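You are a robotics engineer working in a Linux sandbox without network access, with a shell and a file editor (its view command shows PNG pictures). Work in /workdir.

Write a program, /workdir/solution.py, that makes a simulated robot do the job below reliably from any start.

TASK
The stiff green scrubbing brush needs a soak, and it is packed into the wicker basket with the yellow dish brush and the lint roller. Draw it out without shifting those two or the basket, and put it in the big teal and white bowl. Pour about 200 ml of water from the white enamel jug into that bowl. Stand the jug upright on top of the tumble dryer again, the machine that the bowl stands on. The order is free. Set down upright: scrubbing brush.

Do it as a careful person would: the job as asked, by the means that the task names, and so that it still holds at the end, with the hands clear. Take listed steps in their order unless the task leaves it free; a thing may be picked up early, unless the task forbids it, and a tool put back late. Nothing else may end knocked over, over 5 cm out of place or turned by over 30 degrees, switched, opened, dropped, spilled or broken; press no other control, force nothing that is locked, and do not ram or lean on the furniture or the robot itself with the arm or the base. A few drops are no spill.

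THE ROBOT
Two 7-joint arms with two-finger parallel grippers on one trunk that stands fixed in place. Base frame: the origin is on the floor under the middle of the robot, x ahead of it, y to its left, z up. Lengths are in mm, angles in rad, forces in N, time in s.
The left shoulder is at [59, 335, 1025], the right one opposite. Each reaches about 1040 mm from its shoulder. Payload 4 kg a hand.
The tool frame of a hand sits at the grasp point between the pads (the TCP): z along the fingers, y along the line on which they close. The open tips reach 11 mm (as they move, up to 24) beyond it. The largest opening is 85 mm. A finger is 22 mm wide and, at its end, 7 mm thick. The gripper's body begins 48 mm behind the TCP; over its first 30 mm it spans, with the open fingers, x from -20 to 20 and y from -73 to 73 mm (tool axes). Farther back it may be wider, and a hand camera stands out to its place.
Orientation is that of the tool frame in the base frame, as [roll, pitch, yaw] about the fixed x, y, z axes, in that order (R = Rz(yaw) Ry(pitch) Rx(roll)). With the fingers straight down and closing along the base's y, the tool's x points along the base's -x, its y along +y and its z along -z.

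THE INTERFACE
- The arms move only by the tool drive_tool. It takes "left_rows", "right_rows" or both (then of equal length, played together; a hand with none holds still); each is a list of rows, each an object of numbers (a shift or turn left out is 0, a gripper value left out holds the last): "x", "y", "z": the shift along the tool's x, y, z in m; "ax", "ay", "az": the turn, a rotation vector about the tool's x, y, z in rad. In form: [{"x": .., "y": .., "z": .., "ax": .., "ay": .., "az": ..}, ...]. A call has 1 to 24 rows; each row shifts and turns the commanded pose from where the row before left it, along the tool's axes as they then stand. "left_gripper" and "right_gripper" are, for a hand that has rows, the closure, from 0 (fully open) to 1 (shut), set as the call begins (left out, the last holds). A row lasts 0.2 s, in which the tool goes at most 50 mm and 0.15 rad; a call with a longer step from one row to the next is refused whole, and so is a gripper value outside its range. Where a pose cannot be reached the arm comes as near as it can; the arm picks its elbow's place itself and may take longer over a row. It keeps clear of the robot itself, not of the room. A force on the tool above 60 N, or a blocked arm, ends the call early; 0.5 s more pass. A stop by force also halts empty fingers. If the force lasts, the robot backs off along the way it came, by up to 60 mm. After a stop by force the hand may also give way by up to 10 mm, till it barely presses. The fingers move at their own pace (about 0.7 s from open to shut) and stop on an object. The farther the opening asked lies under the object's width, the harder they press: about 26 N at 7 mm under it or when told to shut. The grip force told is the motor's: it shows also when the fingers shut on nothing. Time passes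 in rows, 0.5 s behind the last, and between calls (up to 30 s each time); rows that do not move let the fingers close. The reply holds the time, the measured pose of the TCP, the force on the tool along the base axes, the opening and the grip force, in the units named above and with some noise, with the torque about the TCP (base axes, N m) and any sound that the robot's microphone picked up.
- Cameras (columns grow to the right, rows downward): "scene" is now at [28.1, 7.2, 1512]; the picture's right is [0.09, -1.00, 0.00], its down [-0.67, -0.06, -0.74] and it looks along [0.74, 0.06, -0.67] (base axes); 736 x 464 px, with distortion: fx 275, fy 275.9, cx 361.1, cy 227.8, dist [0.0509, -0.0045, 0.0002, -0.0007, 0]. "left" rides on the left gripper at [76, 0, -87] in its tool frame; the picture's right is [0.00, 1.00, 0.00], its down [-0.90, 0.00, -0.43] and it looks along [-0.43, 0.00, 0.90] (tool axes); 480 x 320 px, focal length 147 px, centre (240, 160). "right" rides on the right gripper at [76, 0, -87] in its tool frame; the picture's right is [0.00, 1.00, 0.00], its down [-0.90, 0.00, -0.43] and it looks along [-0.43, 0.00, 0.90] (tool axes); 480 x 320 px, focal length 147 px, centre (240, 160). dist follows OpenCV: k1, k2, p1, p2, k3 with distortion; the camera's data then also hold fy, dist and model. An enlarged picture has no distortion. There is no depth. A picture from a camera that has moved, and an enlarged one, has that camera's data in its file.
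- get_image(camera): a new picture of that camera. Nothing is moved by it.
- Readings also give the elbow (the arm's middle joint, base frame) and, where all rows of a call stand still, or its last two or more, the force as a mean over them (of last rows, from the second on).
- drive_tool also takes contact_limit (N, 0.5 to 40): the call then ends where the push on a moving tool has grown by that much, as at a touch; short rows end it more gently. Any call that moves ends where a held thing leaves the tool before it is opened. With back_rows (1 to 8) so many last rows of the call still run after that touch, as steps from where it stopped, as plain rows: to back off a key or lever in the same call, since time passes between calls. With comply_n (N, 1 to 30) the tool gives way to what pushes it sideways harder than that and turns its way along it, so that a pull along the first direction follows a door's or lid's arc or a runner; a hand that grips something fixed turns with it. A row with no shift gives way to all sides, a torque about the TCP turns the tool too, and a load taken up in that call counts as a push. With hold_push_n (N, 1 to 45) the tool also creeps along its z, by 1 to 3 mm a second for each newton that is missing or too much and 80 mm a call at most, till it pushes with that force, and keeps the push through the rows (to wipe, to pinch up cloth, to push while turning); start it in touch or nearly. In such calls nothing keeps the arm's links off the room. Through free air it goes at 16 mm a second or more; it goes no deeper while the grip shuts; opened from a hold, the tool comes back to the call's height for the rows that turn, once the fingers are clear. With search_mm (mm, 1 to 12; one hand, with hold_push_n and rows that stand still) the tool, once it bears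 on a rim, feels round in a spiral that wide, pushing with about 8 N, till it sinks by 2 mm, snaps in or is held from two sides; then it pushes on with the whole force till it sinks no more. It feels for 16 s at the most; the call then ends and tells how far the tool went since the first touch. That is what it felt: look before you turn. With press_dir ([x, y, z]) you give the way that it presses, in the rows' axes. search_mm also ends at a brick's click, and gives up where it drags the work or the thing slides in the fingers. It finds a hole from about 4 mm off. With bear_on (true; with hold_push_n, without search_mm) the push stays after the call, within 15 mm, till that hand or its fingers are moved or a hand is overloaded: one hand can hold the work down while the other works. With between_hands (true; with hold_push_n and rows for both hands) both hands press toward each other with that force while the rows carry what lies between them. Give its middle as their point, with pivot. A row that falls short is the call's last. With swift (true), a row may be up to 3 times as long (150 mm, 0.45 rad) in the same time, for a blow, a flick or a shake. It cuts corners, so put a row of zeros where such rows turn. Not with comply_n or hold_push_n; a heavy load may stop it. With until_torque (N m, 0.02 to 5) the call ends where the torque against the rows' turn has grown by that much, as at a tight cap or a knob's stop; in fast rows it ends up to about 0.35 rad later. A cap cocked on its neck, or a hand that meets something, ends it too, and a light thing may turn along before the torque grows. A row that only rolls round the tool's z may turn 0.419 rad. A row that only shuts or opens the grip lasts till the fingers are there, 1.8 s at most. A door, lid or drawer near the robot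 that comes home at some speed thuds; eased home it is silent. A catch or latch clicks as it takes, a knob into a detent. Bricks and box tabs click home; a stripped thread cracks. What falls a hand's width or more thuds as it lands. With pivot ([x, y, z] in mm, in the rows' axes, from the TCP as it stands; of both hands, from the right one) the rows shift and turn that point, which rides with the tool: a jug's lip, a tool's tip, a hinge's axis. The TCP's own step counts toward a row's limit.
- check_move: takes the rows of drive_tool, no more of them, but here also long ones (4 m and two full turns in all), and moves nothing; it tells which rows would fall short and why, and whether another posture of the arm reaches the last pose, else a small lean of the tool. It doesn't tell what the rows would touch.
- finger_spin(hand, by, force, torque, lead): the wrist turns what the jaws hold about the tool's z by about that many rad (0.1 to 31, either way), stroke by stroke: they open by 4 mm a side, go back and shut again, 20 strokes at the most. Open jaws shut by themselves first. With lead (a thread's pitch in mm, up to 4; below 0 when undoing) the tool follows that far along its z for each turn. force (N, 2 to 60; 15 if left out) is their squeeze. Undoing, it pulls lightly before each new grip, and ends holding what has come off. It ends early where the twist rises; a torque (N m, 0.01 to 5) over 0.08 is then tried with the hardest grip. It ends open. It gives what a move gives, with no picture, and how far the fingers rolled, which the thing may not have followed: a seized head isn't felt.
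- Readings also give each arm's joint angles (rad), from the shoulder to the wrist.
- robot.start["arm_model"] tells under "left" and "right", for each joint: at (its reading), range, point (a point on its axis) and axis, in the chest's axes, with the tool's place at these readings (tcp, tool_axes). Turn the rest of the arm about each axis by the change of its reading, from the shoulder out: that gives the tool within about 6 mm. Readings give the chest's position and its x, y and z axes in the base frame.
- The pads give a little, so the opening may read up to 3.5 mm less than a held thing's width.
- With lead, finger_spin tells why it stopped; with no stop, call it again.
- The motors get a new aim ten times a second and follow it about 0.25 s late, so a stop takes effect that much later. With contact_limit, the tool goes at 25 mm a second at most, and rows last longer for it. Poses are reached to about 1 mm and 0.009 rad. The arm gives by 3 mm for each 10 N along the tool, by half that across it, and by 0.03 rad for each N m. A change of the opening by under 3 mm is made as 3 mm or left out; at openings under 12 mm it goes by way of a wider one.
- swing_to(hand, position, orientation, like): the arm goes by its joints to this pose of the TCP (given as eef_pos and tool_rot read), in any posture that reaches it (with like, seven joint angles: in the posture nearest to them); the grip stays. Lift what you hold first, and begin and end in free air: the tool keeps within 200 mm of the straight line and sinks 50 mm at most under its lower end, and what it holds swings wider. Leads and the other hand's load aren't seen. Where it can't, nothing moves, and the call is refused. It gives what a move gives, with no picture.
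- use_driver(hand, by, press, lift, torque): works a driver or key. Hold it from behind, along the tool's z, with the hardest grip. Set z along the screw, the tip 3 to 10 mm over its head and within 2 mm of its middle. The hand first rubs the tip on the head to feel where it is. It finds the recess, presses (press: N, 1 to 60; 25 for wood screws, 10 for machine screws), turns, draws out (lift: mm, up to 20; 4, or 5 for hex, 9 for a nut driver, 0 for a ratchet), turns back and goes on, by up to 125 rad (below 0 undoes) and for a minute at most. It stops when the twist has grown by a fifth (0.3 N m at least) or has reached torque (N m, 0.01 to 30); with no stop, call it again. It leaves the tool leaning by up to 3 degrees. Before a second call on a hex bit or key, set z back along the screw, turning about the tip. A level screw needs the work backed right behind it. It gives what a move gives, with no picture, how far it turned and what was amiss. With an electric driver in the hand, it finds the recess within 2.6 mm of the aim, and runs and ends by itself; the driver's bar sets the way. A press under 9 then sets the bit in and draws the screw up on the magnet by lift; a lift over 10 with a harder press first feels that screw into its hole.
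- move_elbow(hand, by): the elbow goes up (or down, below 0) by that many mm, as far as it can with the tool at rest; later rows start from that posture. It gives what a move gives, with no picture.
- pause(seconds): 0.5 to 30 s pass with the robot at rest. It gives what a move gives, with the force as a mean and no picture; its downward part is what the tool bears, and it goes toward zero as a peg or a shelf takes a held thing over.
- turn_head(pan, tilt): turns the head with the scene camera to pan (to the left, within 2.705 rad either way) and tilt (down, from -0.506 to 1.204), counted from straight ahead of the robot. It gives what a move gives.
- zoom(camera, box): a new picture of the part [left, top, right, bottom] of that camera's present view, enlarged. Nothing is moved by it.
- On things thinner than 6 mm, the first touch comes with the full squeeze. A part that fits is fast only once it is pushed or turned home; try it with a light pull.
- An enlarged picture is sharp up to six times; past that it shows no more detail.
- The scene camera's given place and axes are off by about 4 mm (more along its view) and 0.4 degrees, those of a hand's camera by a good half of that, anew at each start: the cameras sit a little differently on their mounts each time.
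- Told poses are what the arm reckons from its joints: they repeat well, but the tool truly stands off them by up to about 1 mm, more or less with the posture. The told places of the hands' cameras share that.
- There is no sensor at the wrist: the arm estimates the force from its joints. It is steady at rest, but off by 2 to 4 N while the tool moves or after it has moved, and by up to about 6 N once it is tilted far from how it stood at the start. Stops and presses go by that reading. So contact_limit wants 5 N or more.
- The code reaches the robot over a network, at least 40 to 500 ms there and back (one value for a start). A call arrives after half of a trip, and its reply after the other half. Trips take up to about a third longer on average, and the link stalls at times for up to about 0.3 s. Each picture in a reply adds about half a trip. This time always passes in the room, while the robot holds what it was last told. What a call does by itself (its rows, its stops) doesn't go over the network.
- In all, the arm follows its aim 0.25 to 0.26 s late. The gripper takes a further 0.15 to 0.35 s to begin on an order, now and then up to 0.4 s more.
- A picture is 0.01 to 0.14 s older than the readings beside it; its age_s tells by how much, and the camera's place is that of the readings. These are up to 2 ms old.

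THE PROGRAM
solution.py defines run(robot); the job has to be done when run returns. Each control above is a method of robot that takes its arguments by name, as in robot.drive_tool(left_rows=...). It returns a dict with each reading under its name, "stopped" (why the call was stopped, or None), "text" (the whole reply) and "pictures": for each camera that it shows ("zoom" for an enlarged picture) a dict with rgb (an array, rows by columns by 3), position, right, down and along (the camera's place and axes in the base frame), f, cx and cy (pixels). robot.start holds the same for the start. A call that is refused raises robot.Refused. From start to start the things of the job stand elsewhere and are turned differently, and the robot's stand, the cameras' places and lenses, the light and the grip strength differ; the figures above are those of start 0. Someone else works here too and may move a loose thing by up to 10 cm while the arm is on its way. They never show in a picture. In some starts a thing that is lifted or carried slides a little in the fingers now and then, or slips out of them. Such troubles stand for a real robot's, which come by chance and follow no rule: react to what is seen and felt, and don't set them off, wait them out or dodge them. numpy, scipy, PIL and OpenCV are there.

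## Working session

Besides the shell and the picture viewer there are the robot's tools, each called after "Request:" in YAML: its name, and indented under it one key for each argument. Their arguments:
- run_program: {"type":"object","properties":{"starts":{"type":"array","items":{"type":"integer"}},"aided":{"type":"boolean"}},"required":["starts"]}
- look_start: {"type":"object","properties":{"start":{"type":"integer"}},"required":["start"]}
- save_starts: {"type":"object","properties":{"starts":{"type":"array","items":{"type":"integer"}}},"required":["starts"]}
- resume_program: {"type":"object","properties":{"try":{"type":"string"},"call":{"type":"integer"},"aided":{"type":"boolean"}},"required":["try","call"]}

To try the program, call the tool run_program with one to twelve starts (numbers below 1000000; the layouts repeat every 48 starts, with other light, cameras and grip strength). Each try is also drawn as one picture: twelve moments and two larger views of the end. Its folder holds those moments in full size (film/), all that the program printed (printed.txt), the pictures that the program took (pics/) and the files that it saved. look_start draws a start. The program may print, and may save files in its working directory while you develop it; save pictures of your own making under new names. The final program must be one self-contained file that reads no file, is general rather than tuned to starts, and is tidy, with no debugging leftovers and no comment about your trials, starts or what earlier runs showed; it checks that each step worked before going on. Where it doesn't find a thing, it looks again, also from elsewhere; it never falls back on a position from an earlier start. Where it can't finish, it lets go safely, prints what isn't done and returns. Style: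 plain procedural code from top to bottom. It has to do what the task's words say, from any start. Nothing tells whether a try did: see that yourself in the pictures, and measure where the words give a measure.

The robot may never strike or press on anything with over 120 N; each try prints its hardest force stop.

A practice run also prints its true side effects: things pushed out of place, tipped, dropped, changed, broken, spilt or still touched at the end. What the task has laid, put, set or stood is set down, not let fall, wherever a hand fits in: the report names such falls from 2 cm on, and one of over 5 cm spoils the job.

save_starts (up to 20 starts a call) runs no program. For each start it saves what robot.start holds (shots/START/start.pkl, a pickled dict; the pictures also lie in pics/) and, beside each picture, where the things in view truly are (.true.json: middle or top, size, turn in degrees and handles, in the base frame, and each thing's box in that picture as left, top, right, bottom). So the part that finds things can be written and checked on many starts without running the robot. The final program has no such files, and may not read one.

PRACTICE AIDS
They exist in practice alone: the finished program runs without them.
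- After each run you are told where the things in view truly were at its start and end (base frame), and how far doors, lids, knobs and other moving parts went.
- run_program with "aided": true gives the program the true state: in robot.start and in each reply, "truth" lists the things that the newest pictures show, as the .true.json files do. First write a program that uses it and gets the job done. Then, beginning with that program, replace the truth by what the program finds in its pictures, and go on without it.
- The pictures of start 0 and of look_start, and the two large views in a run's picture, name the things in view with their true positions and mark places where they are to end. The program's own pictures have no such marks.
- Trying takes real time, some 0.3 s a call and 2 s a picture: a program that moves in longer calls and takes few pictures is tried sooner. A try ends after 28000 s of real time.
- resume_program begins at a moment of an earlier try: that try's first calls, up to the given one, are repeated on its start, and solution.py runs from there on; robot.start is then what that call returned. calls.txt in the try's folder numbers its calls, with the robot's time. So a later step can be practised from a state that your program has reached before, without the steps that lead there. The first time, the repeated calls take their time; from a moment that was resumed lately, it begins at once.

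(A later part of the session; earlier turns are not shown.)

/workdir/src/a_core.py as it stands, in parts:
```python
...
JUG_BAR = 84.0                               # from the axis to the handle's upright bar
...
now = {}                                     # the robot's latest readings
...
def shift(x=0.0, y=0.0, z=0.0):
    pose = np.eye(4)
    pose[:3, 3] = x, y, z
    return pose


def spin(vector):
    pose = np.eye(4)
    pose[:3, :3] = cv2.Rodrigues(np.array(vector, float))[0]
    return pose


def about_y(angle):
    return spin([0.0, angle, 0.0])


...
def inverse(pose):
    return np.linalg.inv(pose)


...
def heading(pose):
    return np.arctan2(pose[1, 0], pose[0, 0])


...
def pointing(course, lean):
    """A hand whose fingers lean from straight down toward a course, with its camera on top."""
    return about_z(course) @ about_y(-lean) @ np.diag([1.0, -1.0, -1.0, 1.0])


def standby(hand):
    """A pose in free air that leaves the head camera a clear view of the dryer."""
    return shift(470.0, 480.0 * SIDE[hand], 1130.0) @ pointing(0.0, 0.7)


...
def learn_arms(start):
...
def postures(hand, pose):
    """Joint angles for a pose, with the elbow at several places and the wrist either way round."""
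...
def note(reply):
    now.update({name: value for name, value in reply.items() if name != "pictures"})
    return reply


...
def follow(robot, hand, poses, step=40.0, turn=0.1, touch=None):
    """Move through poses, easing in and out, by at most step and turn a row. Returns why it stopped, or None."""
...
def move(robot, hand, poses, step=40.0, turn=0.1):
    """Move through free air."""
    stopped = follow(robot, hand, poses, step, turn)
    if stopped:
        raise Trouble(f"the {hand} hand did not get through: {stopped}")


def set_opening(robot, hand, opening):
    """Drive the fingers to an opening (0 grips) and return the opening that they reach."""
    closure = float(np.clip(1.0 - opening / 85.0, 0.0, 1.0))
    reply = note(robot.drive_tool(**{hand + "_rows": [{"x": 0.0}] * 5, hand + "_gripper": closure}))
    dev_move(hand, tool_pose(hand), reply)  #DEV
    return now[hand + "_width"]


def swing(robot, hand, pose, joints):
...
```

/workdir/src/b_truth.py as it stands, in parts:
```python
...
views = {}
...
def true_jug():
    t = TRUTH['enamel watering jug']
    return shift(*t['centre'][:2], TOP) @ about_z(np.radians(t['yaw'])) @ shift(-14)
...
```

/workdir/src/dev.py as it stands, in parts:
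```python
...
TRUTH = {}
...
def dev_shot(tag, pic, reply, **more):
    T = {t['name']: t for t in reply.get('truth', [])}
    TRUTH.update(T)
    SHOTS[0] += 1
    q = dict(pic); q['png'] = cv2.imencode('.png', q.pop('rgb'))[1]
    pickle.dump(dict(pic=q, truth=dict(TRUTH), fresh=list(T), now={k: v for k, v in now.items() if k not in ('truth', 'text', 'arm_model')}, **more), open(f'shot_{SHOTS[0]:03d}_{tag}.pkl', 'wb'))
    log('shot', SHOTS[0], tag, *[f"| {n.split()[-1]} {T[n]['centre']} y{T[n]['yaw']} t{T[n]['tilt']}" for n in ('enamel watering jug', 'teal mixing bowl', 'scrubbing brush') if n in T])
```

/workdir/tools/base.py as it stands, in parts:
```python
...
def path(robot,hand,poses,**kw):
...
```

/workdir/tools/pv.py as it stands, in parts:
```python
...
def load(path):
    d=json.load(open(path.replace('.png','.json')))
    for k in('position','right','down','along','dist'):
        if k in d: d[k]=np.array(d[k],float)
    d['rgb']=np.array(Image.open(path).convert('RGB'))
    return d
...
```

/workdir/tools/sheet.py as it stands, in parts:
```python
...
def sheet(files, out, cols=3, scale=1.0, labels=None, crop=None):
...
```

```bash
cd /workdir && cat src/dev.py src/b_truth.py src/c_try.py src/x_grip.py; cat tools/lg.sh; tools/lg.sh 009_start3
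```

```text
import pickle
LOG = open('log.txt', 'w', buffering=1)
np.set_printoptions(precision=2, suppress=True, linewidth=200)
TRUTH = {}
def log(*a): print(f"{now.get('time',0):6.1f}", *a, file=LOG)
def dev_move(hand, aim, reply):
    d, a = gap(tool_pose(hand), aim)
    log('  ', hand[0], tool_pose(hand)[:3, 3].round(), f'err {d:.1f} {a:.3f}', 'F', now[hand+'_force'], 'w', now[hand+'_width'], now[hand+'_gripper_force'], 'q', joint_angles(hand))
    for l in reply['text'].split('\n'):
        if not l.startswith(('left_', 'right_', 'time', 'chest', 'head', 'left joints', 'right joints')): log('   !', l)
SHOTS = [0]
def dev_shot(tag, pic, reply, **more):
    T = {t['name']: t for t in reply.get('truth', [])}
    TRUTH.update(T)
    SHOTS[0] += 1
    q = dict(pic); q['png'] = cv2.imencode('.png', q.pop('rgb'))[1]
    pickle.dump(dict(pic=q, truth=dict(TRUTH), fresh=list(T), now={k: v for k, v in now.items() if k not in ('truth', 'text', 'arm_model')}, **more), open(f'shot_{SHOTS[0]:03d}_{tag}.pkl', 'wb'))
    log('shot', SHOTS[0], tag, *[f"| {n.split()[-1]} {T[n]['centre']} y{T[n]['yaw']} t{T[n]['tilt']}" for n in ('enamel watering jug', 'teal mixing bowl', 'scrubbing brush') if n in T])
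def project(picture, points):
    away = np.asarray(points, float) - picture["position"]
    depth = away @ picture["along"]
    return np.stack([picture["cx"] + picture["f"] * (away @ picture["right"]) / depth, picture["cy"] + picture["f"] * (away @ picture["down"]) / depth], -1)
views = {}
def snap(robot, camera, tag):
    reply = robot.get_image(camera=camera); pic = reply['pictures'][camera]; views[camera] = pic
    dev_shot(tag, pic, reply); return pic
def close_up(robot, camera, points, tag, **more):
    view = dict(views[camera])
    if camera != 'scene':
        pose = tool_pose(camera)
        view.update(position=place(pose, CAMERA_IN_TOOL), right=pose[:3, 1], down=pose[:3, :3] @ [-0.903, 0, -0.43], along=pose[:3, :3] @ [-0.43, 0, 0.903])
    uv = project(view, points); h, w = view['rgb'].shape[:2]
    lo = np.clip(uv.min(0), 0, [w, h]); hi = np.clip(uv.max(0), 0, [w, h])
    reply = robot.zoom(camera=camera, box=[int(lo[0]), int(lo[1]), int(hi[0]), int(hi[1])])
    dev_shot(tag, reply['pictures']['zoom'], reply, **more); return reply['pictures']['zoom']
def true_jug():
    t = TRUTH['enamel watering jug']
    return shift(*t['centre'][:2], TOP) @ about_z(np.radians(t['yaw'])) @ shift(-14)
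def true_brush():
    t = TRUTH['scrubbing brush']
    return shift(*t['centre'][:2], t['foot_top_z'][0]) @ about_z(np.radians(t['yaw']))
def survey(robot):
    snap(robot, 'scene', 'scene')
    b = TRUTH['scrubbing brush']['centre']
    room = dict(bowl=np.array(TRUTH['teal mixing bowl']['centre'][:2]), basket=shift(b[0]+3, b[1], TOP), jug=true_jug())
    room['wall'] = max(place(room['jug'], jug_outline())[:, 0].max() + 8, b[0]+183)
    close_up(robot, 'scene', np.vstack([ring(260, z) + [room['bowl'][0]+250, room['bowl'][1], 0] for z in (850, 1000)]), 'scenejug')
    return room
def look_at_jug(robot, jug):
    close_up(robot, 'right', place(jug, np.vstack([ring(125, 150), ring(60, 0)])), 'jugtop')
    return true_jug()
PINCH_LEAN = 1.02
PINCH_OPENING = 26.0
HANDLE_LEANS = (1.0, 1.15, 1.3)


def overhead(hand, point, back, height):
    course = bearing(hand, point)
    for lean in (0.7, 0.8, 0.9, 1.0):
        pose = shift(point[0], point[1], height) @ about_z(course) @ shift(-back) @ pointing(0.0, lean) @ shift(*-CAMERA_IN_TOOL)
        if within_reach(hand, pose):
            return pose
    raise Trouble("out of reach")


def rim_pinch(jug, course, side):
    depth = 13.0
    ahead = depth * (np.tan(PINCH_LEAN) - 1 / np.tan(PINCH_LEAN)) / 2
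    corner = shift(ahead, side * (JUG_RADIUS - JUG_WALL + 0.5), JUG_HEIGHT - depth)
    return shift(*jug[:3, 3]) @ about_z(course) @ corner @ pointing(0.0, PINCH_LEAN) @ shift(11.0, 0.0, -24.5)


def handle_grip(jug, lean):
    return jug @ shift(JUG_BAR, 0.0, 101.0) @ pointing(np.pi / 2 + 0.17, lean) @ shift(z=-8.0)


def handle_lean(jug, room):
    for lean in HANDLE_LEANS:
        grip = handle_grip(jug, lean)
        way = [grip @ shift(z=-back) for back in (0.0, 25.0, 50.0)]
        lifted = shift(z=60.0) @ grip
        if all(within_reach("right", pose) for pose in way + [lifted]) and \
                min(clearance(place(pose, hand_outline(PINCH_OPENING)), room) for pose in way) > 8.0:
            return lean
    return None


def turn_needed(jug, room):
    step = np.radians(5)
    best = None
    for way in (1, -1):
        for count in range(1, 66):
            turned = jug @ about_z(way * count * step)
            if clearance(place(turned, handle_outline()), room) < 4.0:
                break
            if abs(wrap(heading(turned) + np.pi / 2 + 0.17 - bearing("right", jug[:3, 3]) - 0.15)) < 0.5 and all(handle_lean(turned @ about_z(off), room) for off in (-0.15, 0.0, 0.15)):
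                if best is None or count * step < abs(best):
                    best = way * count * step
                break
    return best


def strokes(jug, room, wanted):
    step = np.copysign(np.radians(5), wanted)
    ahead = bearing("right", jug[:3, 3])
    courses = ahead + 0.15 + step * np.arange(-12, 13)
    found = []
    for side in (1, -1):
        poses = [rim_pinch(jug, course, side) for course in courses]
        free = [within_reach("right", shift(z=25.0) @ pose) and clearance(place(pose, hand_outline(PINCH_OPENING)), room) > 8.0 for pose in poses]
        for first, course in enumerate(courses):
            if not free[first] or abs(wrap(course + side * np.pi / 2 - heading(jug))) > np.radians(118):
                continue
            last = first
            while last + 1 < len(courses) and free[last + 1] and last - first < min(round(wanted / step), 18):
                last += 1
            if last > first:
                found.append((first - last, abs(first + last - 24), poses[first:last + 1]))
    return [poses for _, _, poses in sorted(found, key=lambda stroke: stroke[:2])]


def turn_jug(robot, jug, room):
    wanted = turn_needed(jug, room)
    log('turn needed', wanted and np.degrees(wanted))
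    look = overhead("right", jug[:3, 3], 85.0, 1205.0)
    for arc in strokes(jug, room, wanted):
        lift = shift(z=35.0) @ shift(*(-12 * np.r_[np.cos(bearing('right', jug[:3, 3])), np.sin(bearing('right', jug[:3, 3]))]))
        above, after = shift(z=25.0) @ arc[0], shift(z=25.0) @ arc[-1]
        if get_ready(robot, "right", [look, above] + arc + [after, look]):
            break
    else:
        raise Trouble("no stroke")
    log('stroke', (len(arc) - 1) * 5)
    set_opening(robot, "right", PINCH_OPENING)
    move(robot, "right", [look, above])
    snap(robot, 'right', 'prepinch')
    log(follow(robot, "right", [arc[0]], 6.0, touch=8.0))
    set_opening(robot, "right", 0.0)
    snap(robot, 'right', 'pinch')
    move(robot, "right", arc[1:], 20.0, 0.06)
    snap(robot, 'right', 'turned')
    set_opening(robot, "right", PINCH_OPENING)
    move(robot, "right", [after], 10.0)
    set_opening(robot, "right", 85.0)


def pouring(bowl, course, tilt):
    inset = 55.0
    height = BOWL_RIM + 20.0 + min(JUG_LIP[2] * np.cos(tilt), (BOWL_RADIUS - inset) / max(np.tan(tilt), 1e-3))
    return shift(bowl[0], bowl[1], height) @ about_z(course) @ shift(inset) @ about_y(-tilt) @ shift(*-JUG_LIP)


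def run(robot):
    note(robot.start)
    learn_arms(robot.start)
    views.update(robot.start['pictures']); TRUTH.update({t['name']: t for t in robot.start['truth']})
    for hand in ("right", "left"):
        swing(robot, hand, standby(hand), postures(hand, standby(hand))[0])
        close_up(robot, hand, place(tool_pose(hand), [[11, -60, 25], [-11, 60, -30]]), 'fingers' + hand)
    note(robot.turn_head(pan=0.0, tilt=0.72))
    room = survey(robot)
    jug = room['jug']
    for attempt in range(8):
        look = overhead("right", jug[:3, 3], 85.0, 1205.0)
        get_ready(robot, 'right', [look])
        move(robot, "right", [look])
        jug = look_at_jug(robot, jug)
        log('jug', jug[:3, 3], np.degrees(heading(jug)))
        lean = handle_lean(jug, room)
        if lean and abs(wrap(heading(jug) + np.pi / 2 + 0.17 - bearing("right", jug[:3, 3]) - 0.15)) < 0.7:
            break
        turn_jug(robot, jug, room)
    grip = handle_grip(jug, lean)
    held = inverse(jug) @ grip
    before = grip @ shift(z=-50.0)
    course = bearing('right', jug[:3, 3])
    high = shift(-30 * np.cos(course), -30 * np.sin(course), 120.0) @ grip
    for course in np.radians([-55, -45, -65, -35, -75, -85, -25]):
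        tilts = [pouring(room['bowl'], course, t) @ held for t in np.radians(np.arange(0, 86, 5))]
        way = [look, shift(z=70) @ before, before, grip, shift(z=30) @ grip, high] + tilts + tilts[::-1] + [high, grip, before]
        if get_ready(robot, 'right', way):
            break
    else:
        raise Trouble('no pour')
    log('lean', lean, 'pour course', np.degrees(course))
    set_opening(robot, "right", PINCH_OPENING)
    move(robot, 'right', way[:3])
    snap(robot, 'right', 'pregrip')
    log(follow(robot, "right", [grip], 6.0, touch=8.0))
    snap(robot, 'right', 'ingrip')
    set_opening(robot, "right", 0.0)
    snap(robot, 'right', 'gripped')
    move(robot, 'right', [shift(z=20) @ grip], 6.0)
    snap(robot, 'right', 'lifted')
    move(robot, 'right', [high], 15.0)
    move(robot, 'right', tilts[:1], 20.0, 0.06)
    snap(robot, 'right', 'held0')
    around = np.vstack([ring(125, z) + [*room['bowl'], 0] for z in (870, 950)])
    close_up(robot, 'scene', around, 'bowl')
    last = 0
    for t in (35, 50, 56, 62, 68, 74):
        move(robot, 'right', [pouring(room['bowl'], course, a) @ held for a in np.radians(np.linspace(last, t, 8)[1:])], 20.0, 0.05 if t < 40 else 0.015)
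        last = t
        note(robot.pause(seconds=3))
        snap(robot, 'right', f'held{t}')
        close_up(robot, 'scene', around, 'bowl')
    move(robot, 'right', [pouring(room['bowl'], course, a) @ held for a in np.radians(np.linspace(last, 0, 15)[1:])], 20.0, 0.06)
    move(robot, 'right', [high], 20.0, 0.06)
    snap(robot, 'right', 'heldback')
    move(robot, 'right', [shift(z=15) @ grip], 15.0)
    log(follow(robot, "right", [shift(z=-3) @ grip], 3.0, touch=8.0))
    snap(robot, 'right', 'down')
    set_opening(robot, "right", PINCH_OPENING)
    move(robot, 'right', [before], 10.0)
    move(robot, 'right', [shift(z=70) @ before, look])
    set_opening(robot, "right", 85.0)
    look_at_jug(robot, jug)
    retire(robot, 'right')
    room = survey(robot)
    close_up(robot, 'scene', around, 'bowl')
    brush = true_brush()
    grip = brush @ shift(-5, 0, 81) @ pointing(0, 0.45)
    look = overhead('left', brush[:3, 3], 60.0, 1170.0)
    course = bearing('left', room['bowl'])
    goal = shift(*room['bowl'], 882) @ about_z(course) @ inverse(brush) @ grip
    log(get_ready(robot, 'left', [look, shift(z=90) @ grip, grip, shift(z=145) @ grip, shift(z=121) @ goal, goal]))
    move(robot, 'left', [look])
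    close_up(robot, 'left', place(brush, np.vstack([ring(140, 0), ring(140, 84)])), 'brushtop')
    brush = true_brush()
    grip = brush @ shift(-5, 0, 81) @ pointing(0, 0.45)
    set_opening(robot, 'left', 55)
    move(robot, 'left', [shift(z=80) @ grip])
    snap(robot, 'left', 'prebrush')
    log(follow(robot, "left", [grip], 10.0, touch=8.0))
    set_opening(robot, 'left', 0)
    snap(robot, 'left', 'brushgrip')
    move(robot, 'left', [shift(z=145) @ grip], 15.0)
    snap(robot, 'left', 'brushup')
    move(robot, 'left', [shift(z=121) @ goal], 25.0)
    snap(robot, 'left', 'brushover')
    move(robot, 'left', [shift(z=20) @ goal], 20.0)
    log(follow(robot, "left", [shift(z=-12) @ goal], 3.0, touch=6.0))
    set_opening(robot, 'left', 55)
    move(robot, 'left', [shift(z=100) @ goal], 20.0)
    snap(robot, 'left', 'brushdone')
    retire(robot, 'left')
    snap(robot, 'scene', 'end')
    close_up(robot, 'scene', around, 'bowlend')
def hg(jug, lean, beta, s, h):
    return jug @ shift(JUG_BAR, 0.0, h) @ pointing(np.pi / 2 + np.radians(beta), lean) @ shift(z=-s)
def tj(robot):
    r = robot.get_image(camera='right'); TRUTH.update({t['name']: t for t in r['truth']}); t = TRUTH['enamel watering jug']
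    return t
def run(robot):
    note(robot.start); learn_arms(robot.start)
    views.update(robot.start['pictures']); TRUTH.update({t['name']: t for t in robot.start['truth']})
    swing(robot, 'right', standby('right'), postures('right', standby('right'))[1])
    set_opening(robot, 'right', 26)
    jug0 = true_jug()
    move(robot, 'right', [shift(z=60) @ hg(jug0, 1.0, 10, 60, 101)])
    for L, b, s, h in VARIANTS:
        jug = true_jug()
        move(robot, 'right', [hg(jug, L, 10, 55, 101)])
        move(robot, 'right', [hg(jug, L, 10, s, 101)], 10)
        set_opening(robot, 'right', 14)
        g = hg(jug, L, b, s, h)
        move(robot, 'right', [g], 3, 0.04)
        set_opening(robot, 'right', 0)
        t0 = tj(robot); out = [f"L{L} b{b} s{s} h{h}: w{now['right_width']} F{now['right_gripper_force']} d{np.round(true_jug()[:2,3]-jug[:2,3])} y{t0['yaw']-np.degrees(heading(jug)):.0f} t{t0['tilt']}"]
        up = shift(z=45) @ g
        def pitched(a): return shift(z=45) @ jug @ shift(JUG_BAR, 0, h) @ spin([a, 0, 0]) @ shift(-JUG_BAR, 0, -h) @ inverse(jug) @ g
        for name, pose in (('up', up), ('p+', pitched(0.17)), ('p-', pitched(-0.17)), ('back', up)):
            move(robot, 'right', [pose], 8, 0.04); note(robot.pause(seconds=1.5))
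            t = tj(robot)
            out.append(f"{name} w{now['right_width']} t{t['tilt']} y{t['yaw']-t0['yaw']:.0f} d{np.round(np.array(t['centre'])-t0['centre']-[0,0,45])}")
            if name == 'up' and t['tilt'] > 14: break
        print(' | '.join(out))
        move(robot, 'right', [g], 6, 0.04)
        set_opening(robot, 'right', 14)
        move(robot, 'right', [hg(jug, L, 10, s, 101)], 3, 0.04)
        set_opening(robot, 'right', 26)
        move(robot, 'right', [hg(jug, L, 10, 55, 101)], 10)
        tj(robot)
VARIANTS = [(1.0, -3, 14, 110), (1.25, -3, 10, 111), (1.0, 5, 8, 110), (0.8, 3, 12, 108), (1.0, -3, 14, 101), (1.0, 3, 10, 114), (1.25, 5, 5, 115)]
#!/bin/bash
sed -e 's/ q \[.*//; s/\.0\b//g; s/| bowl [^|]*//; s/  */ /g' runs/$1/log.txt
 15.4 r [ 470. -480. 1130.] err 0.4 0.004 F [-1.2, 2.6, 1] w 85.2 0
 18.1 r [ 470. -480. 1130.] err 0 0.000 F [-1.2, 2.6, 1.2] w 26.4 0
 21.4 r [ 807. -260. 1043.] err 1 0.008 F [-3.7, 1.5, 0.2] w 26.4 0
 23 r [ 810. -259. 980.] err 0.7 0.004 F [-1.2, 1.2, 0.2] w 26.4 0.2
 25.2 r [ 845. -252. 958.] err 0.3 0.005 F [-3.4, -0.1, 0.5] w 26.4 0
 27.5 r [ 845. -252. 959.] err 0 0.000 F [-3.5, -0.2, 0.5] w 13.7 0.1
 29.8 r [ 844. -249. 967.] err 1 0.005 F [-4, 0.4, -1.5] w 13.7 0.6
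 32.7 r [ 844. -249. 966.] err 0 0.000 F [-2.2, 0.4, -0.1] w 10.8 21.6
 35.8 r [ 844. -252. 1015.] err 3.8 0.011 F [-3.6, -0.1, -0.3] w 0 18
 35.8 ! stopped in row 8 (right hand): the held thing left the tool; the commanded pose is now the measured one
```

```bash
cd /workdir && ls runs/009_start3 runs/009_start3/pics runs/009_start3/film; cat runs/009_start3/calls.txt; cat tools/sheet.py tools/pv.py; ls runs/008_start3
```

```text
runs/009_start3:
calls.txt
film
film.png
log.txt
pics
printed.txt
solution.py

runs/009_start3/film:
00_0s.png
01_0s.png
02_15s.png
03_15s.png
04_21s.png
05_21s.png
06_28s.png
07_28s.png
08_33s.png
09_33s.png
10_36s.png
11_36s.png

runs/009_start3/pics:
000_left.json
000_left.png
000_right.json
000_right.png
000_scene.json
000_scene.png
013_right.json
013_right.png
1 15.4 s swing_to
2 18.1 s drive_tool
3 21.4 s drive_tool
4 23.0 s drive_tool
5 25.2 s drive_tool
6 27.5 s drive_tool
7 29.8 s drive_tool
8 32.7 s drive_tool
9 33.0 s get_image
10 35.8 s drive_tool
import sys
from PIL import Image, ImageDraw
def sheet(files, out, cols=3, scale=1.0, labels=None, crop=None):
    ims=[Image.open(f).convert('RGB') if isinstance(f,str) else Image.fromarray(f) for f in files]
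    if crop: ims=[i.crop(crop) for i in ims]
    ims=[i.resize((int(i.width*scale),int(i.height*scale)),Image.LANCZOS) for i in ims]
    w=max(i.width for i in ims);h=max(i.height for i in ims)
    rows=(len(ims)+cols-1)//cols
    S=Image.new('RGB',(w*cols,h*rows))
    d=ImageDraw.Draw(S)
    for k,i in enumerate(ims):
        S.paste(i,((k%cols)*w,(k//cols)*h))
        t=labels[k] if labels else (files[k][-40:] if isinstance(files[k],str) else str(k))
        d.text(((k%cols)*w+3,(k//cols)*h+3),str(t),fill=(255,255,0),stroke_width=1,stroke_fill=(0,0,0))
    S.save(out)
if __name__=='__main__':
    sheet(sys.argv[4:],sys.argv[1],int(sys.argv[2]),float(sys.argv[3]))
import json,numpy as np,cv2
from PIL import Image
def load(path):
    d=json.load(open(path.replace('.png','.json')))
    for k in('position','right','down','along','dist'):
        if k in d: d[k]=np.array(d[k],float)
    d['rgb']=np.array(Image.open(path).convert('RGB'))
    return d
def proj(pic,P):
    d=np.asarray(P,float)-pic['position']
    z=d@pic['along'];x=d@pic['right']/z;y=d@pic['down']/z
    if 'dist' in pic:
        k1,k2,p1,p2,k3=pic['dist'];r=x*x+y*y;g=1+k1*r+k2*r*r+k3*r**3
        x,y=x*g+2*p1*x*y+p2*(r+2*x*x),y*g+p1*(r+2*y*y)+2*p2*x*y
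    return np.stack([pic['cx']+pic['f']*x,pic['cy']+pic.get('fy',pic['f'])*y],-1)
def ray(pic,u,v):
    d=pic['along']+pic['right']*(u-pic['cx'])/pic['f']+pic['down']*(v-pic['cy'])/pic['f']
    return d/np.linalg.norm(d)
def onz(pic,u,v,z):
    d=ray(pic,u,v);return pic['position']+d*(z-pic['position'][2])/d[2]
def draw(pic,curves,scale=2,col=(255,0,0)):
    im=cv2.resize(pic['rgb'],None,fx=scale,fy=scale,interpolation=cv2.INTER_CUBIC)
    for c in curves:
        for u,v in proj(pic,c):
            if abs(u)<1e4 and abs(v)<1e4: cv2.circle(im,(int(round(u*scale-.5)),int(round(v*scale-.5))),1,col,-1)
    return im
def circle(c,r,z,n=60):
    a=np.linspace(0,2*np.pi,n,endpoint=False);return np.c_[c[0]+r*np.cos(a),c[1]+r*np.sin(a),np.full(n,z)]
def ortho(pic,origin,ex,ey,xr,yr,res=0.25,grid=10):
    xs=np.arange(xr[0],xr[1],res);ys=np.arange(yr[1],yr[0],-res)
    X,Y=np.meshgrid(xs,ys);P=np.asarray(origin,float)+X[...,None]*np.asarray(ex)+Y[...,None]*np.asarray(ey)
    uv=(proj(pic,P)-0.5).astype(np.float32)
    im=cv2.remap(pic['rgb'],uv[...,0],uv[...,1],cv2.INTER_CUBIC)
    if grid:
        for x in np.arange(np.ceil(xr[0]/grid)*grid,xr[1],grid):
            i=int(round((x-xr[0])/res)); im[::3,min(i,im.shape[1]-1)]=(255,0,0) if x%50==0 else (0,0,255)
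        for y in np.arange(np.ceil(yr[0]/grid)*grid,yr[1],grid):
            i=int(round((yr[1]-y)/res)); im[min(i,im.shape[0]-1),::3]=(255,0,0) if y%50==0 else (0,0,255)
    return im
calls.txt
film
film.png
log.txt
pics
printed.txt
shot_001_fingersright.pkl
shot_002_fingersleft.pkl
shot_003_scene.pkl
shot_004_scenejug.pkl
shot_005_jugtop.pkl
shot_006_pregrip.pkl
shot_007_ingrip.pkl
shot_008_gripped.pkl
shot_009_lifted.pkl
shot_010_held0.pkl
shot_011_bowl.pkl
shot_012_held35.pkl
shot_013_bowl.pkl
shot_014_held50.pkl
shot_015_bowl.pkl
shot_016_held56.pkl
shot_017_bowl.pkl
shot_018_held62.pkl
shot_019_bowl.pkl
shot_020_held68.pkl
shot_021_bowl.pkl
shot_022_held74.pkl
shot_023_bowl.pkl
solution.py
```

View /workdir/runs/009_start3/film.png

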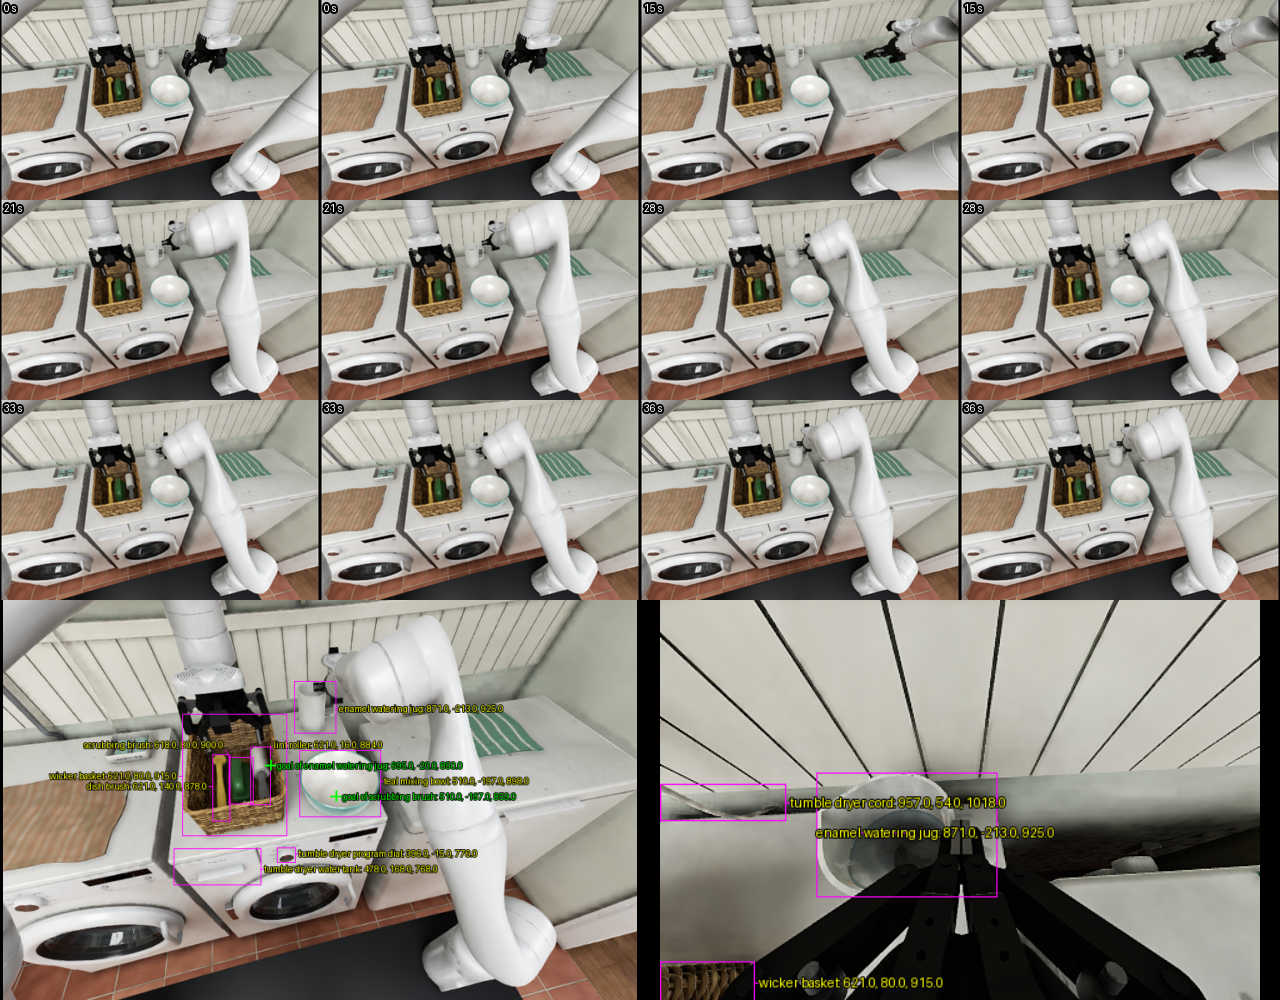

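```bash
cd /workdir && cat > tools/ds.py <<'EOF'
import pickle, glob, cv2, numpy as np
def shot(path):
    d = pickle.load(open(path, 'rb'))
    d['pic']['rgb'] = cv2.imdecode(d['pic'].pop('png'), -1)
    for k in ('position', 'right', 'down', 'along'): d['pic'][k] = np.array(d['pic'][k], float)
    d['path'] = path
    return d
def shots(pattern): return [shot(p) for p in sorted(glob.glob(pattern))]
EOF
python3 - <<'EOF'
import sys; sys.path.insert(0,'tools')
from ds import *; from sheet import sheet
S=[s for s in shots('runs/008_start3/shot_*.pkl') if any(t in s['path'] for t in ('pregrip','ingrip','gripped','lifted','held0','held35'))]
sheet([s['pic']['rgb'] for s in S]+['runs/009_start3/pics/013_right.png'],'view/a.png',3,1.2,[s['path'][-20:] for s in S]+['009'])
EOF
```

```text
(no output)
```

View /workdir/view/a.png

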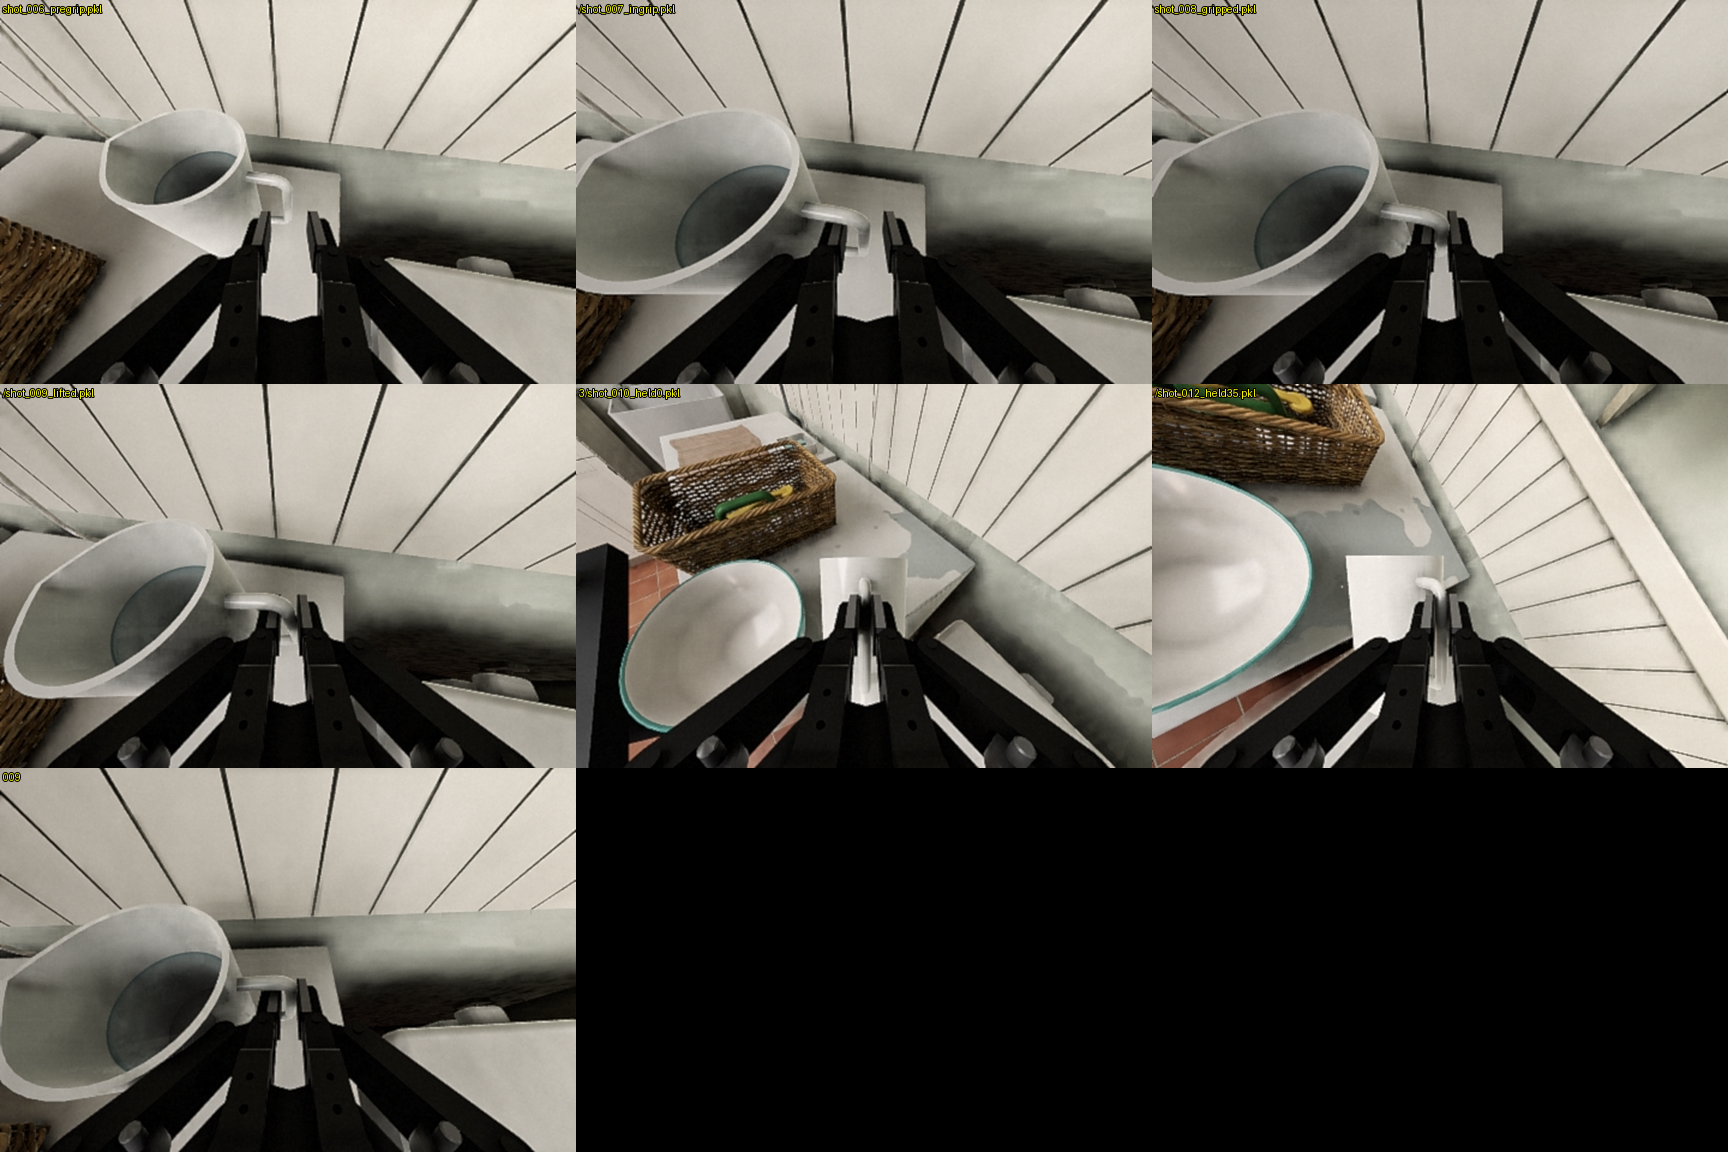

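```bash
cd /workdir && cat > src/x_grip.py <<'EOF'
def hg(jug, lean, beta, s, h, y=0):
    return jug @ shift(JUG_BAR, 0.0, h) @ pointing(np.pi / 2 + np.radians(beta), lean) @ shift(y=y, z=-s)
def tj(robot, tag=None):
    r = robot.get_image(camera='right'); TRUTH.update({t['name']: t for t in r['truth']}); t = TRUTH['enamel watering jug']
    if tag: dev_shot(tag, r['pictures']['right'], r)
    return t
def run(robot):
    note(robot.start); learn_arms(robot.start)
    views.update(robot.start['pictures']); TRUTH.update({t['name']: t for t in robot.start['truth']})
    swing(robot, 'right', standby('right'), postures('right', standby('right'))[1])
    set_opening(robot, 'right', 18)
    jug0 = true_jug()
    move(robot, 'right', [shift(z=60) @ hg(jug0, 1.0, 10, 60, 101)])
    for k, (L, b, s, h) in enumerate(VARIANTS):
        jug = true_jug()
        set_opening(robot, 'right', 18)
        y = 2.5
        follow(robot, 'right', [hg(jug, L, b, 55, h)])
        g = hg(jug, L, b, s, h)
        st = follow(robot, 'right', [hg(jug, L, b, 30, h, y), hg(jug, L, b, s, h, y)], 8)
        t00 = tj(robot); d0 = np.round(true_jug()[:2,3]-jug[:2,3])
        follow(robot, 'right', [g], 3)
        set_opening(robot, 'right', 0)
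        t0 = tj(robot, f'g{k}'); out = [f"L{L} b{b} s{s} h{h}: {st} {d0} w{now['right_width']} F{now['right_gripper_force']} d{np.round(true_jug()[:2,3]-jug[:2,3])} y{t0['yaw']-np.degrees(heading(jug)):.0f} t{t0['tilt']}"]
        def pitched(a, c=0): return shift(z=28) @ jug @ shift(JUG_BAR, 0, h) @ spin([a, c, 0]) @ shift(-JUG_BAR, 0, -h) @ inverse(jug) @ g
        for name, pose in (('lo', shift(z=16) @ g), ('up', pitched(0)), ('p+', pitched(0.2)), ('p-', pitched(-0.2)), ('bk', pitched(0, 0.2)), ('end', pitched(0))):
            st = follow(robot, 'right', [pose], 6, 0.04); note(robot.pause(seconds=1.5))
            t = tj(robot, f'e{k}' if name == 'end' else None)
            out.append(f"{name} w{now['right_width']} t{t['tilt']} y{t['yaw']-t0['yaw']:.0f} z{t['foot_top_z'][0]-850:.0f}" + (f" Fz{now['right_force'][2]}" if name == 'up' else ''))
            if st or t['foot_top_z'][0] < 851.5: break
        print(' | '.join(out))
        follow(robot, 'right', [g], 4, 0.04)
        set_opening(robot, 'right', 18)
        follow(robot, 'right', [hg(jug, L, b, s, h, y), hg(jug, L, b, 30, h, y), hg(jug, L, b, 55, h)], 8)
        tj(robot)
VARIANTS = [(1.3, 30, -20, 99), (1.0, 30, -20, 95), (0.7, 22, 6, 96), (1.15, 10, 8, 111), (0.8, 35, -18, 92), (1.0, 10, 8, 101)]
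EOF
cat src/a_core.py src/dev.py src/b_truth.py src/c_head.py src/x_grip.py > solution.py; python3 -c "
import numpy as np,solution as s
print(s.pointing(0,1.0).round(2))"; rm -f log.txt
```

```text
[[ 0.54  0.    0.84  0.  ]
 [ 0.   -1.    0.    0.  ]
 [ 0.84  0.   -0.54  0.  ]
 [ 0.    0.    0.    1.  ]]
```

Request:
run_program:
  starts: [3]
  aided: true

```text
start 3: the program ran to its end; ended at 198 s after 105 calls; force stops 0; side effects: none; picture: runs/010_start3/film.png
truly, at the start (base frame, mm): scrubbing brush middle [618.0, 80.0, 900.0], turned 0.0 degrees; teal mixing bowl middle [510.0, -197.0, 898.0], turned -163.0 degrees; enamel watering jug middle [856.0, -180.0, 925.0], turned -90.0 degrees; tumble dryer top top [695.0, -20.0, 850.0], turned -90.0 degrees; dish brush middle [621.0, 140.0, 878.0], turned 0.0 degrees; lint roller middle [621.0, 16.0, 884.0], turned 0.0 degrees; wicker basket middle [621.0, 80.0, 915.0], turned 0.0 degrees; tumble dryer program dial middle [396.0, -15.0, 776.0], turned to 0.0 degrees (shut 0.0, open 315.0); tumble dryer start button middle [404.0, -275.0, 760.0], slid to -0.0 (shut 0.0, open 2.0); tumble dryer power button middle [404.0, -170.0, 760.0], slid to -0.0 (shut 0.0, open 2.0); tumble dryer water tank middle [478.0, 168.0, 768.0], slid to 0.0 (shut 0.0, open 200.0)
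truly, at the end (base frame, mm): scrubbing brush middle [618.0, 80.0, 900.0], turned 0.0 degrees; teal mixing bowl middle [510.0, -197.0, 898.0], turned -163.0 degrees; enamel watering jug middle [882.0, -202.0, 925.0], turned -112.0 degrees; tumble dryer top top [695.0, -20.0, 850.0], turned -90.0 degrees; dish brush middle [621.0, 140.0, 878.0], turned 0.0 degrees; lint roller middle [621.0, 16.0, 884.0], turned 0.0 degrees; wicker basket middle [621.0, 80.0, 915.0], turned 0.0 degrees; tumble dryer cord middle [957.0, 54.0, 1018.0]; tumble dryer program dial middle [396.0, -15.0, 776.0], turned to 0.0 degrees (shut 0.0, open 315.0); tumble dryer water tank middle [478.0, 168.0, 768.0], slid to 0.0 (shut 0.0, open 200.0)
truly, parts that move: tumble dryer program dial turns from 0 (shut) to 315 (open) degrees: 0 at the start, 0 to 0 on the way, 0 at the end; tumble dryer start button slides from 0 (shut) to 2 (open) mm: -0 at the start, -0 to -0 on the way, -0 at the end; tumble dryer power button slides from 0 (shut) to 2 (open) mm: -0 at the start, -0 to -0 on the way, -0 at the end; tumble dryer water tank slides from 0 (shut) to 200 (open) mm: 0 at the start, 0 to 0 on the way, 0 at the end
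L1.3 b30 s-20 h99: None [0. 0.] w6.0 F17.9 d[ 0. -2.] y0 t0 | lo w7.2 t7 y1 z-2
L1.0 b30 s-20 h95: None [0. 0.] w10.3 F17.4 d[-0. -0.] y1 t0 | lo w10.8 t8 y-1 z-3
L0.7 b22 s6 h96: None [0. 0.] w8.8 F22.0 d[ 0. -1.] y0 t0 | lo w9.2 t4 y12 z7 | up w9.2 t4 y12 z21 Fz-9.8 | p+ w9.2 t8 y15 z12 | p- w8.8 t24 y-26 z-13
L1.15 b10 s8 h111: None [ 0. -2.] w11.5 F22.0 d[ 0. -2.] y4 t0 | lo w11.5 t3 y5 z8 | up w12.0 t4 y5 z20 Fz-7.9 | p+ w12.4 t7 y16 z14 | p- w8.8 t25 y-33 z-13
L0.8 b35 s-18 h92: None [0. 0.] w8.4 F22.0 d[-0. -1.] y1 t0 | lo w9.2 t8 y0 z-4
L1.0 b10 s8 h101: None [-0.  0.] w8.8 F21.7 d[-0. -1.] y2 t0 | lo w11.2 t7 y5 z-3
```

```bash
cd /workdir && python3 - <<'EOF'
s=open('src/x_grip.py').read()
a=s.index("        def pitched"); b=s.index("        print(' | '")
s=s[:a]+'''        held = inverse(jug) @ g
        def tipped(t, up=0, a=0): return shift(z=up) @ jug @ shift(-46 + 80 * np.sin(t)) @ shift(JUG_BAR, 0, h) @ spin([a, 0, 0]) @ shift(-JUG_BAR, 0, -h) @ about_y(-t) @ shift(46) @ held
        T = np.radians(28)
        arc = [tipped(t, 1) for t in np.linspace(0, T, 8)[1:]]
        for name, poses in (('tip', arc), ('lo', [tipped(T, 16)]), ('up', [tipped(T, 35)]), ('p+', [tipped(T, 35, 0.2)]), ('p-', [tipped(T, 35, -0.2)]), ('t18', [tipped(T - 0.17, 35)]), ('end', [tipped(T, 35)])):
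            st = follow(robot, 'right', poses, 8, 0.05); note(robot.pause(seconds=1.0))
            t = tj(robot, f'e{k}' if name == 'end' else None)
            out.append(f"{name} w{now['right_width']} t{t['tilt']} y{t['yaw']-t0['yaw']:.0f}" + (f" Fz{now['right_force'][2]}" if name in ('up', 'tip') else ''))
            if st: out.append(st); break
        follow(robot, 'right', arc[::-1] + [g], 6, 0.05)
        t = tj(robot); out.append(f"down t{t['tilt']} y{t['yaw']-t0['yaw']:.0f} F{now['right_force']}")
'''+s[b:]
s=s.replace("        follow(robot, 'right', [g], 4, 0.04)\n","")
s=s[:s.index('VARIANTS = ')]+"VARIANTS = [(1.0, 10, 8, 101), (0.8, 15, 7, 100), (1.0, 10, 8, 107), (0.8, 15, 7, 104), (1.2, 8, 8, 107)]\n"
open('src/x_grip.py','w').write(s)
EOF
cat src/a_core.py src/dev.py src/b_truth.py src/c_head.py src/x_grip.py > solution.py
```

```text
(no output)
```

Request:
run_program:
  starts: [3]
  aided: true

```text
start 3: the program ran to its end; ended at 217 s after 132 calls; force stops 0; side effects: spilled 39 ml or g; something was spilt; picture: runs/011_start3/film.png
truly, at the start (base frame, mm): scrubbing brush middle [618.0, 80.0, 900.0], turned 0.0 degrees; teal mixing bowl middle [510.0, -197.0, 898.0], turned -163.0 degrees; enamel watering jug middle [856.0, -180.0, 925.0], turned -90.0 degrees; tumble dryer top top [695.0, -20.0, 850.0], turned -90.0 degrees; dish brush middle [621.0, 140.0, 878.0], turned 0.0 degrees; lint roller middle [621.0, 16.0, 884.0], turned 0.0 degrees; wicker basket middle [621.0, 80.0, 915.0], turned 0.0 degrees; tumble dryer program dial middle [396.0, -15.0, 776.0], turned to 0.0 degrees (shut 0.0, open 315.0); tumble dryer start button middle [404.0, -275.0, 760.0], slid to -0.0 (shut 0.0, open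 2.0); tumble dryer power button middle [404.0, -170.0, 760.0], slid to -0.0 (shut 0.0, open 2.0); tumble dryer water tank middle [478.0, 168.0, 768.0], slid to 0.0 (shut 0.0, open 200.0)
truly, at the end (base frame, mm): scrubbing brush middle [622.0, 81.0, 900.0], turned 1.0 degrees; teal mixing bowl middle [510.0, -197.0, 898.0], turned -163.0 degrees; enamel watering jug middle [901.0, -216.0, 925.0], turned -137.0 degrees; tumble dryer top top [695.0, -20.0, 850.0], turned -90.0 degrees; dish brush middle [624.0, 143.0, 878.0], turned 1.0 degrees; lint roller middle [626.0, 17.0, 884.0], turned 1.0 degrees; wicker basket middle [625.0, 81.0, 915.0], turned 1.0 degrees; tumble dryer cord middle [957.0, 54.0, 1018.0]; tumble dryer program dial middle [396.0, -15.0, 776.0], turned to 0.0 degrees (shut 0.0, open 315.0); tumble dryer water tank middle [478.0, 168.0, 768.0], slid to 0.0 (shut 0.0, open 200.0)
truly, parts that move: tumble dryer program dial turns from 0 (shut) to 315 (open) degrees: 0 at the start, 0 to 0 on the way, 0 at the end; tumble dryer start button slides from 0 (shut) to 2 (open) mm: -0 at the start, -0 to -0 on the way, -0 at the end; tumble dryer power button slides from 0 (shut) to 2 (open) mm: -0 at the start, -0 to -0 on the way, -0 at the end; tumble dryer water tank slides from 0 (shut) to 200 (open) mm: 0 at the start, 0 to 0 on the way, 0 at the end
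L1.0 b10 s8 h101: None [0. 0.] w8.8 F21.8 d[ 0. -1.] y0 t0 | tip w8.8 t30 y0 Fz-6.7 | lo w8.8 t29 y1 | up w8.8 t29 y1 Fz-8.9 | p+ w8.8 t31 y7 | p- w8.8 t30 y-3 | t18 w9.2 t20 y0 | end w8.8 t29 y1 | down t1 y1 F[-3.6, -2.1, -1.6]
L0.8 b15 s7 h100: None [0. 0.] w8.8 F21.4 d[-0. -0.] y1 t0 | tip w10.3 t25 y-1 Fz-1.7 | lo w8.8 t38 y-19 | up w8.8 t36 y-19 Fz-8.3 | p+ w8.8 t34 y-17 | p- w8.8 t52 y-36 | t18 w8.8 t43 y-46 | end w8.8 t50 y-51 | down t19 y-43 F[-1.8, 1.7, -3.2]
L1.0 b10 s8 h107: None [ 1. -1.] w8.8 F21.3 d[-0. -2.] y2 t0 | tip w10.0 t28 y-4 Fz-5.3 | lo w8.8 t34 y-22 | up w8.8 t33 y-22 Fz-8.7 | p+ w8.8 t32 y-15 | p- w8.8 t40 y-23 | t18 w9.2 t29 y-28 | end w8.8 t36 y-29 | down t0 y-20 F[-2.1, 1.9, 1.3]
L0.8 b15 s7 h104: the arm fell short of its aim [0. 0.] w0.0 F17.9 d[0. 0.] y0 t0 | tip w0.0 t0 y0 Fz-1.8 | the arm fell short of its aim | down t0 y0 F[-3.2, 2.9, -2.1]
L1.2 b8 s8 h107: the arm fell short of its aim [0. 0.] w0.0 F18.0 d[0. 0.] y0 t0 | tip w0.0 t0 y0 Fz0.2 | the arm fell short of its aim | down t0 y0 F[-2.6, 0.3, 0.6]
```

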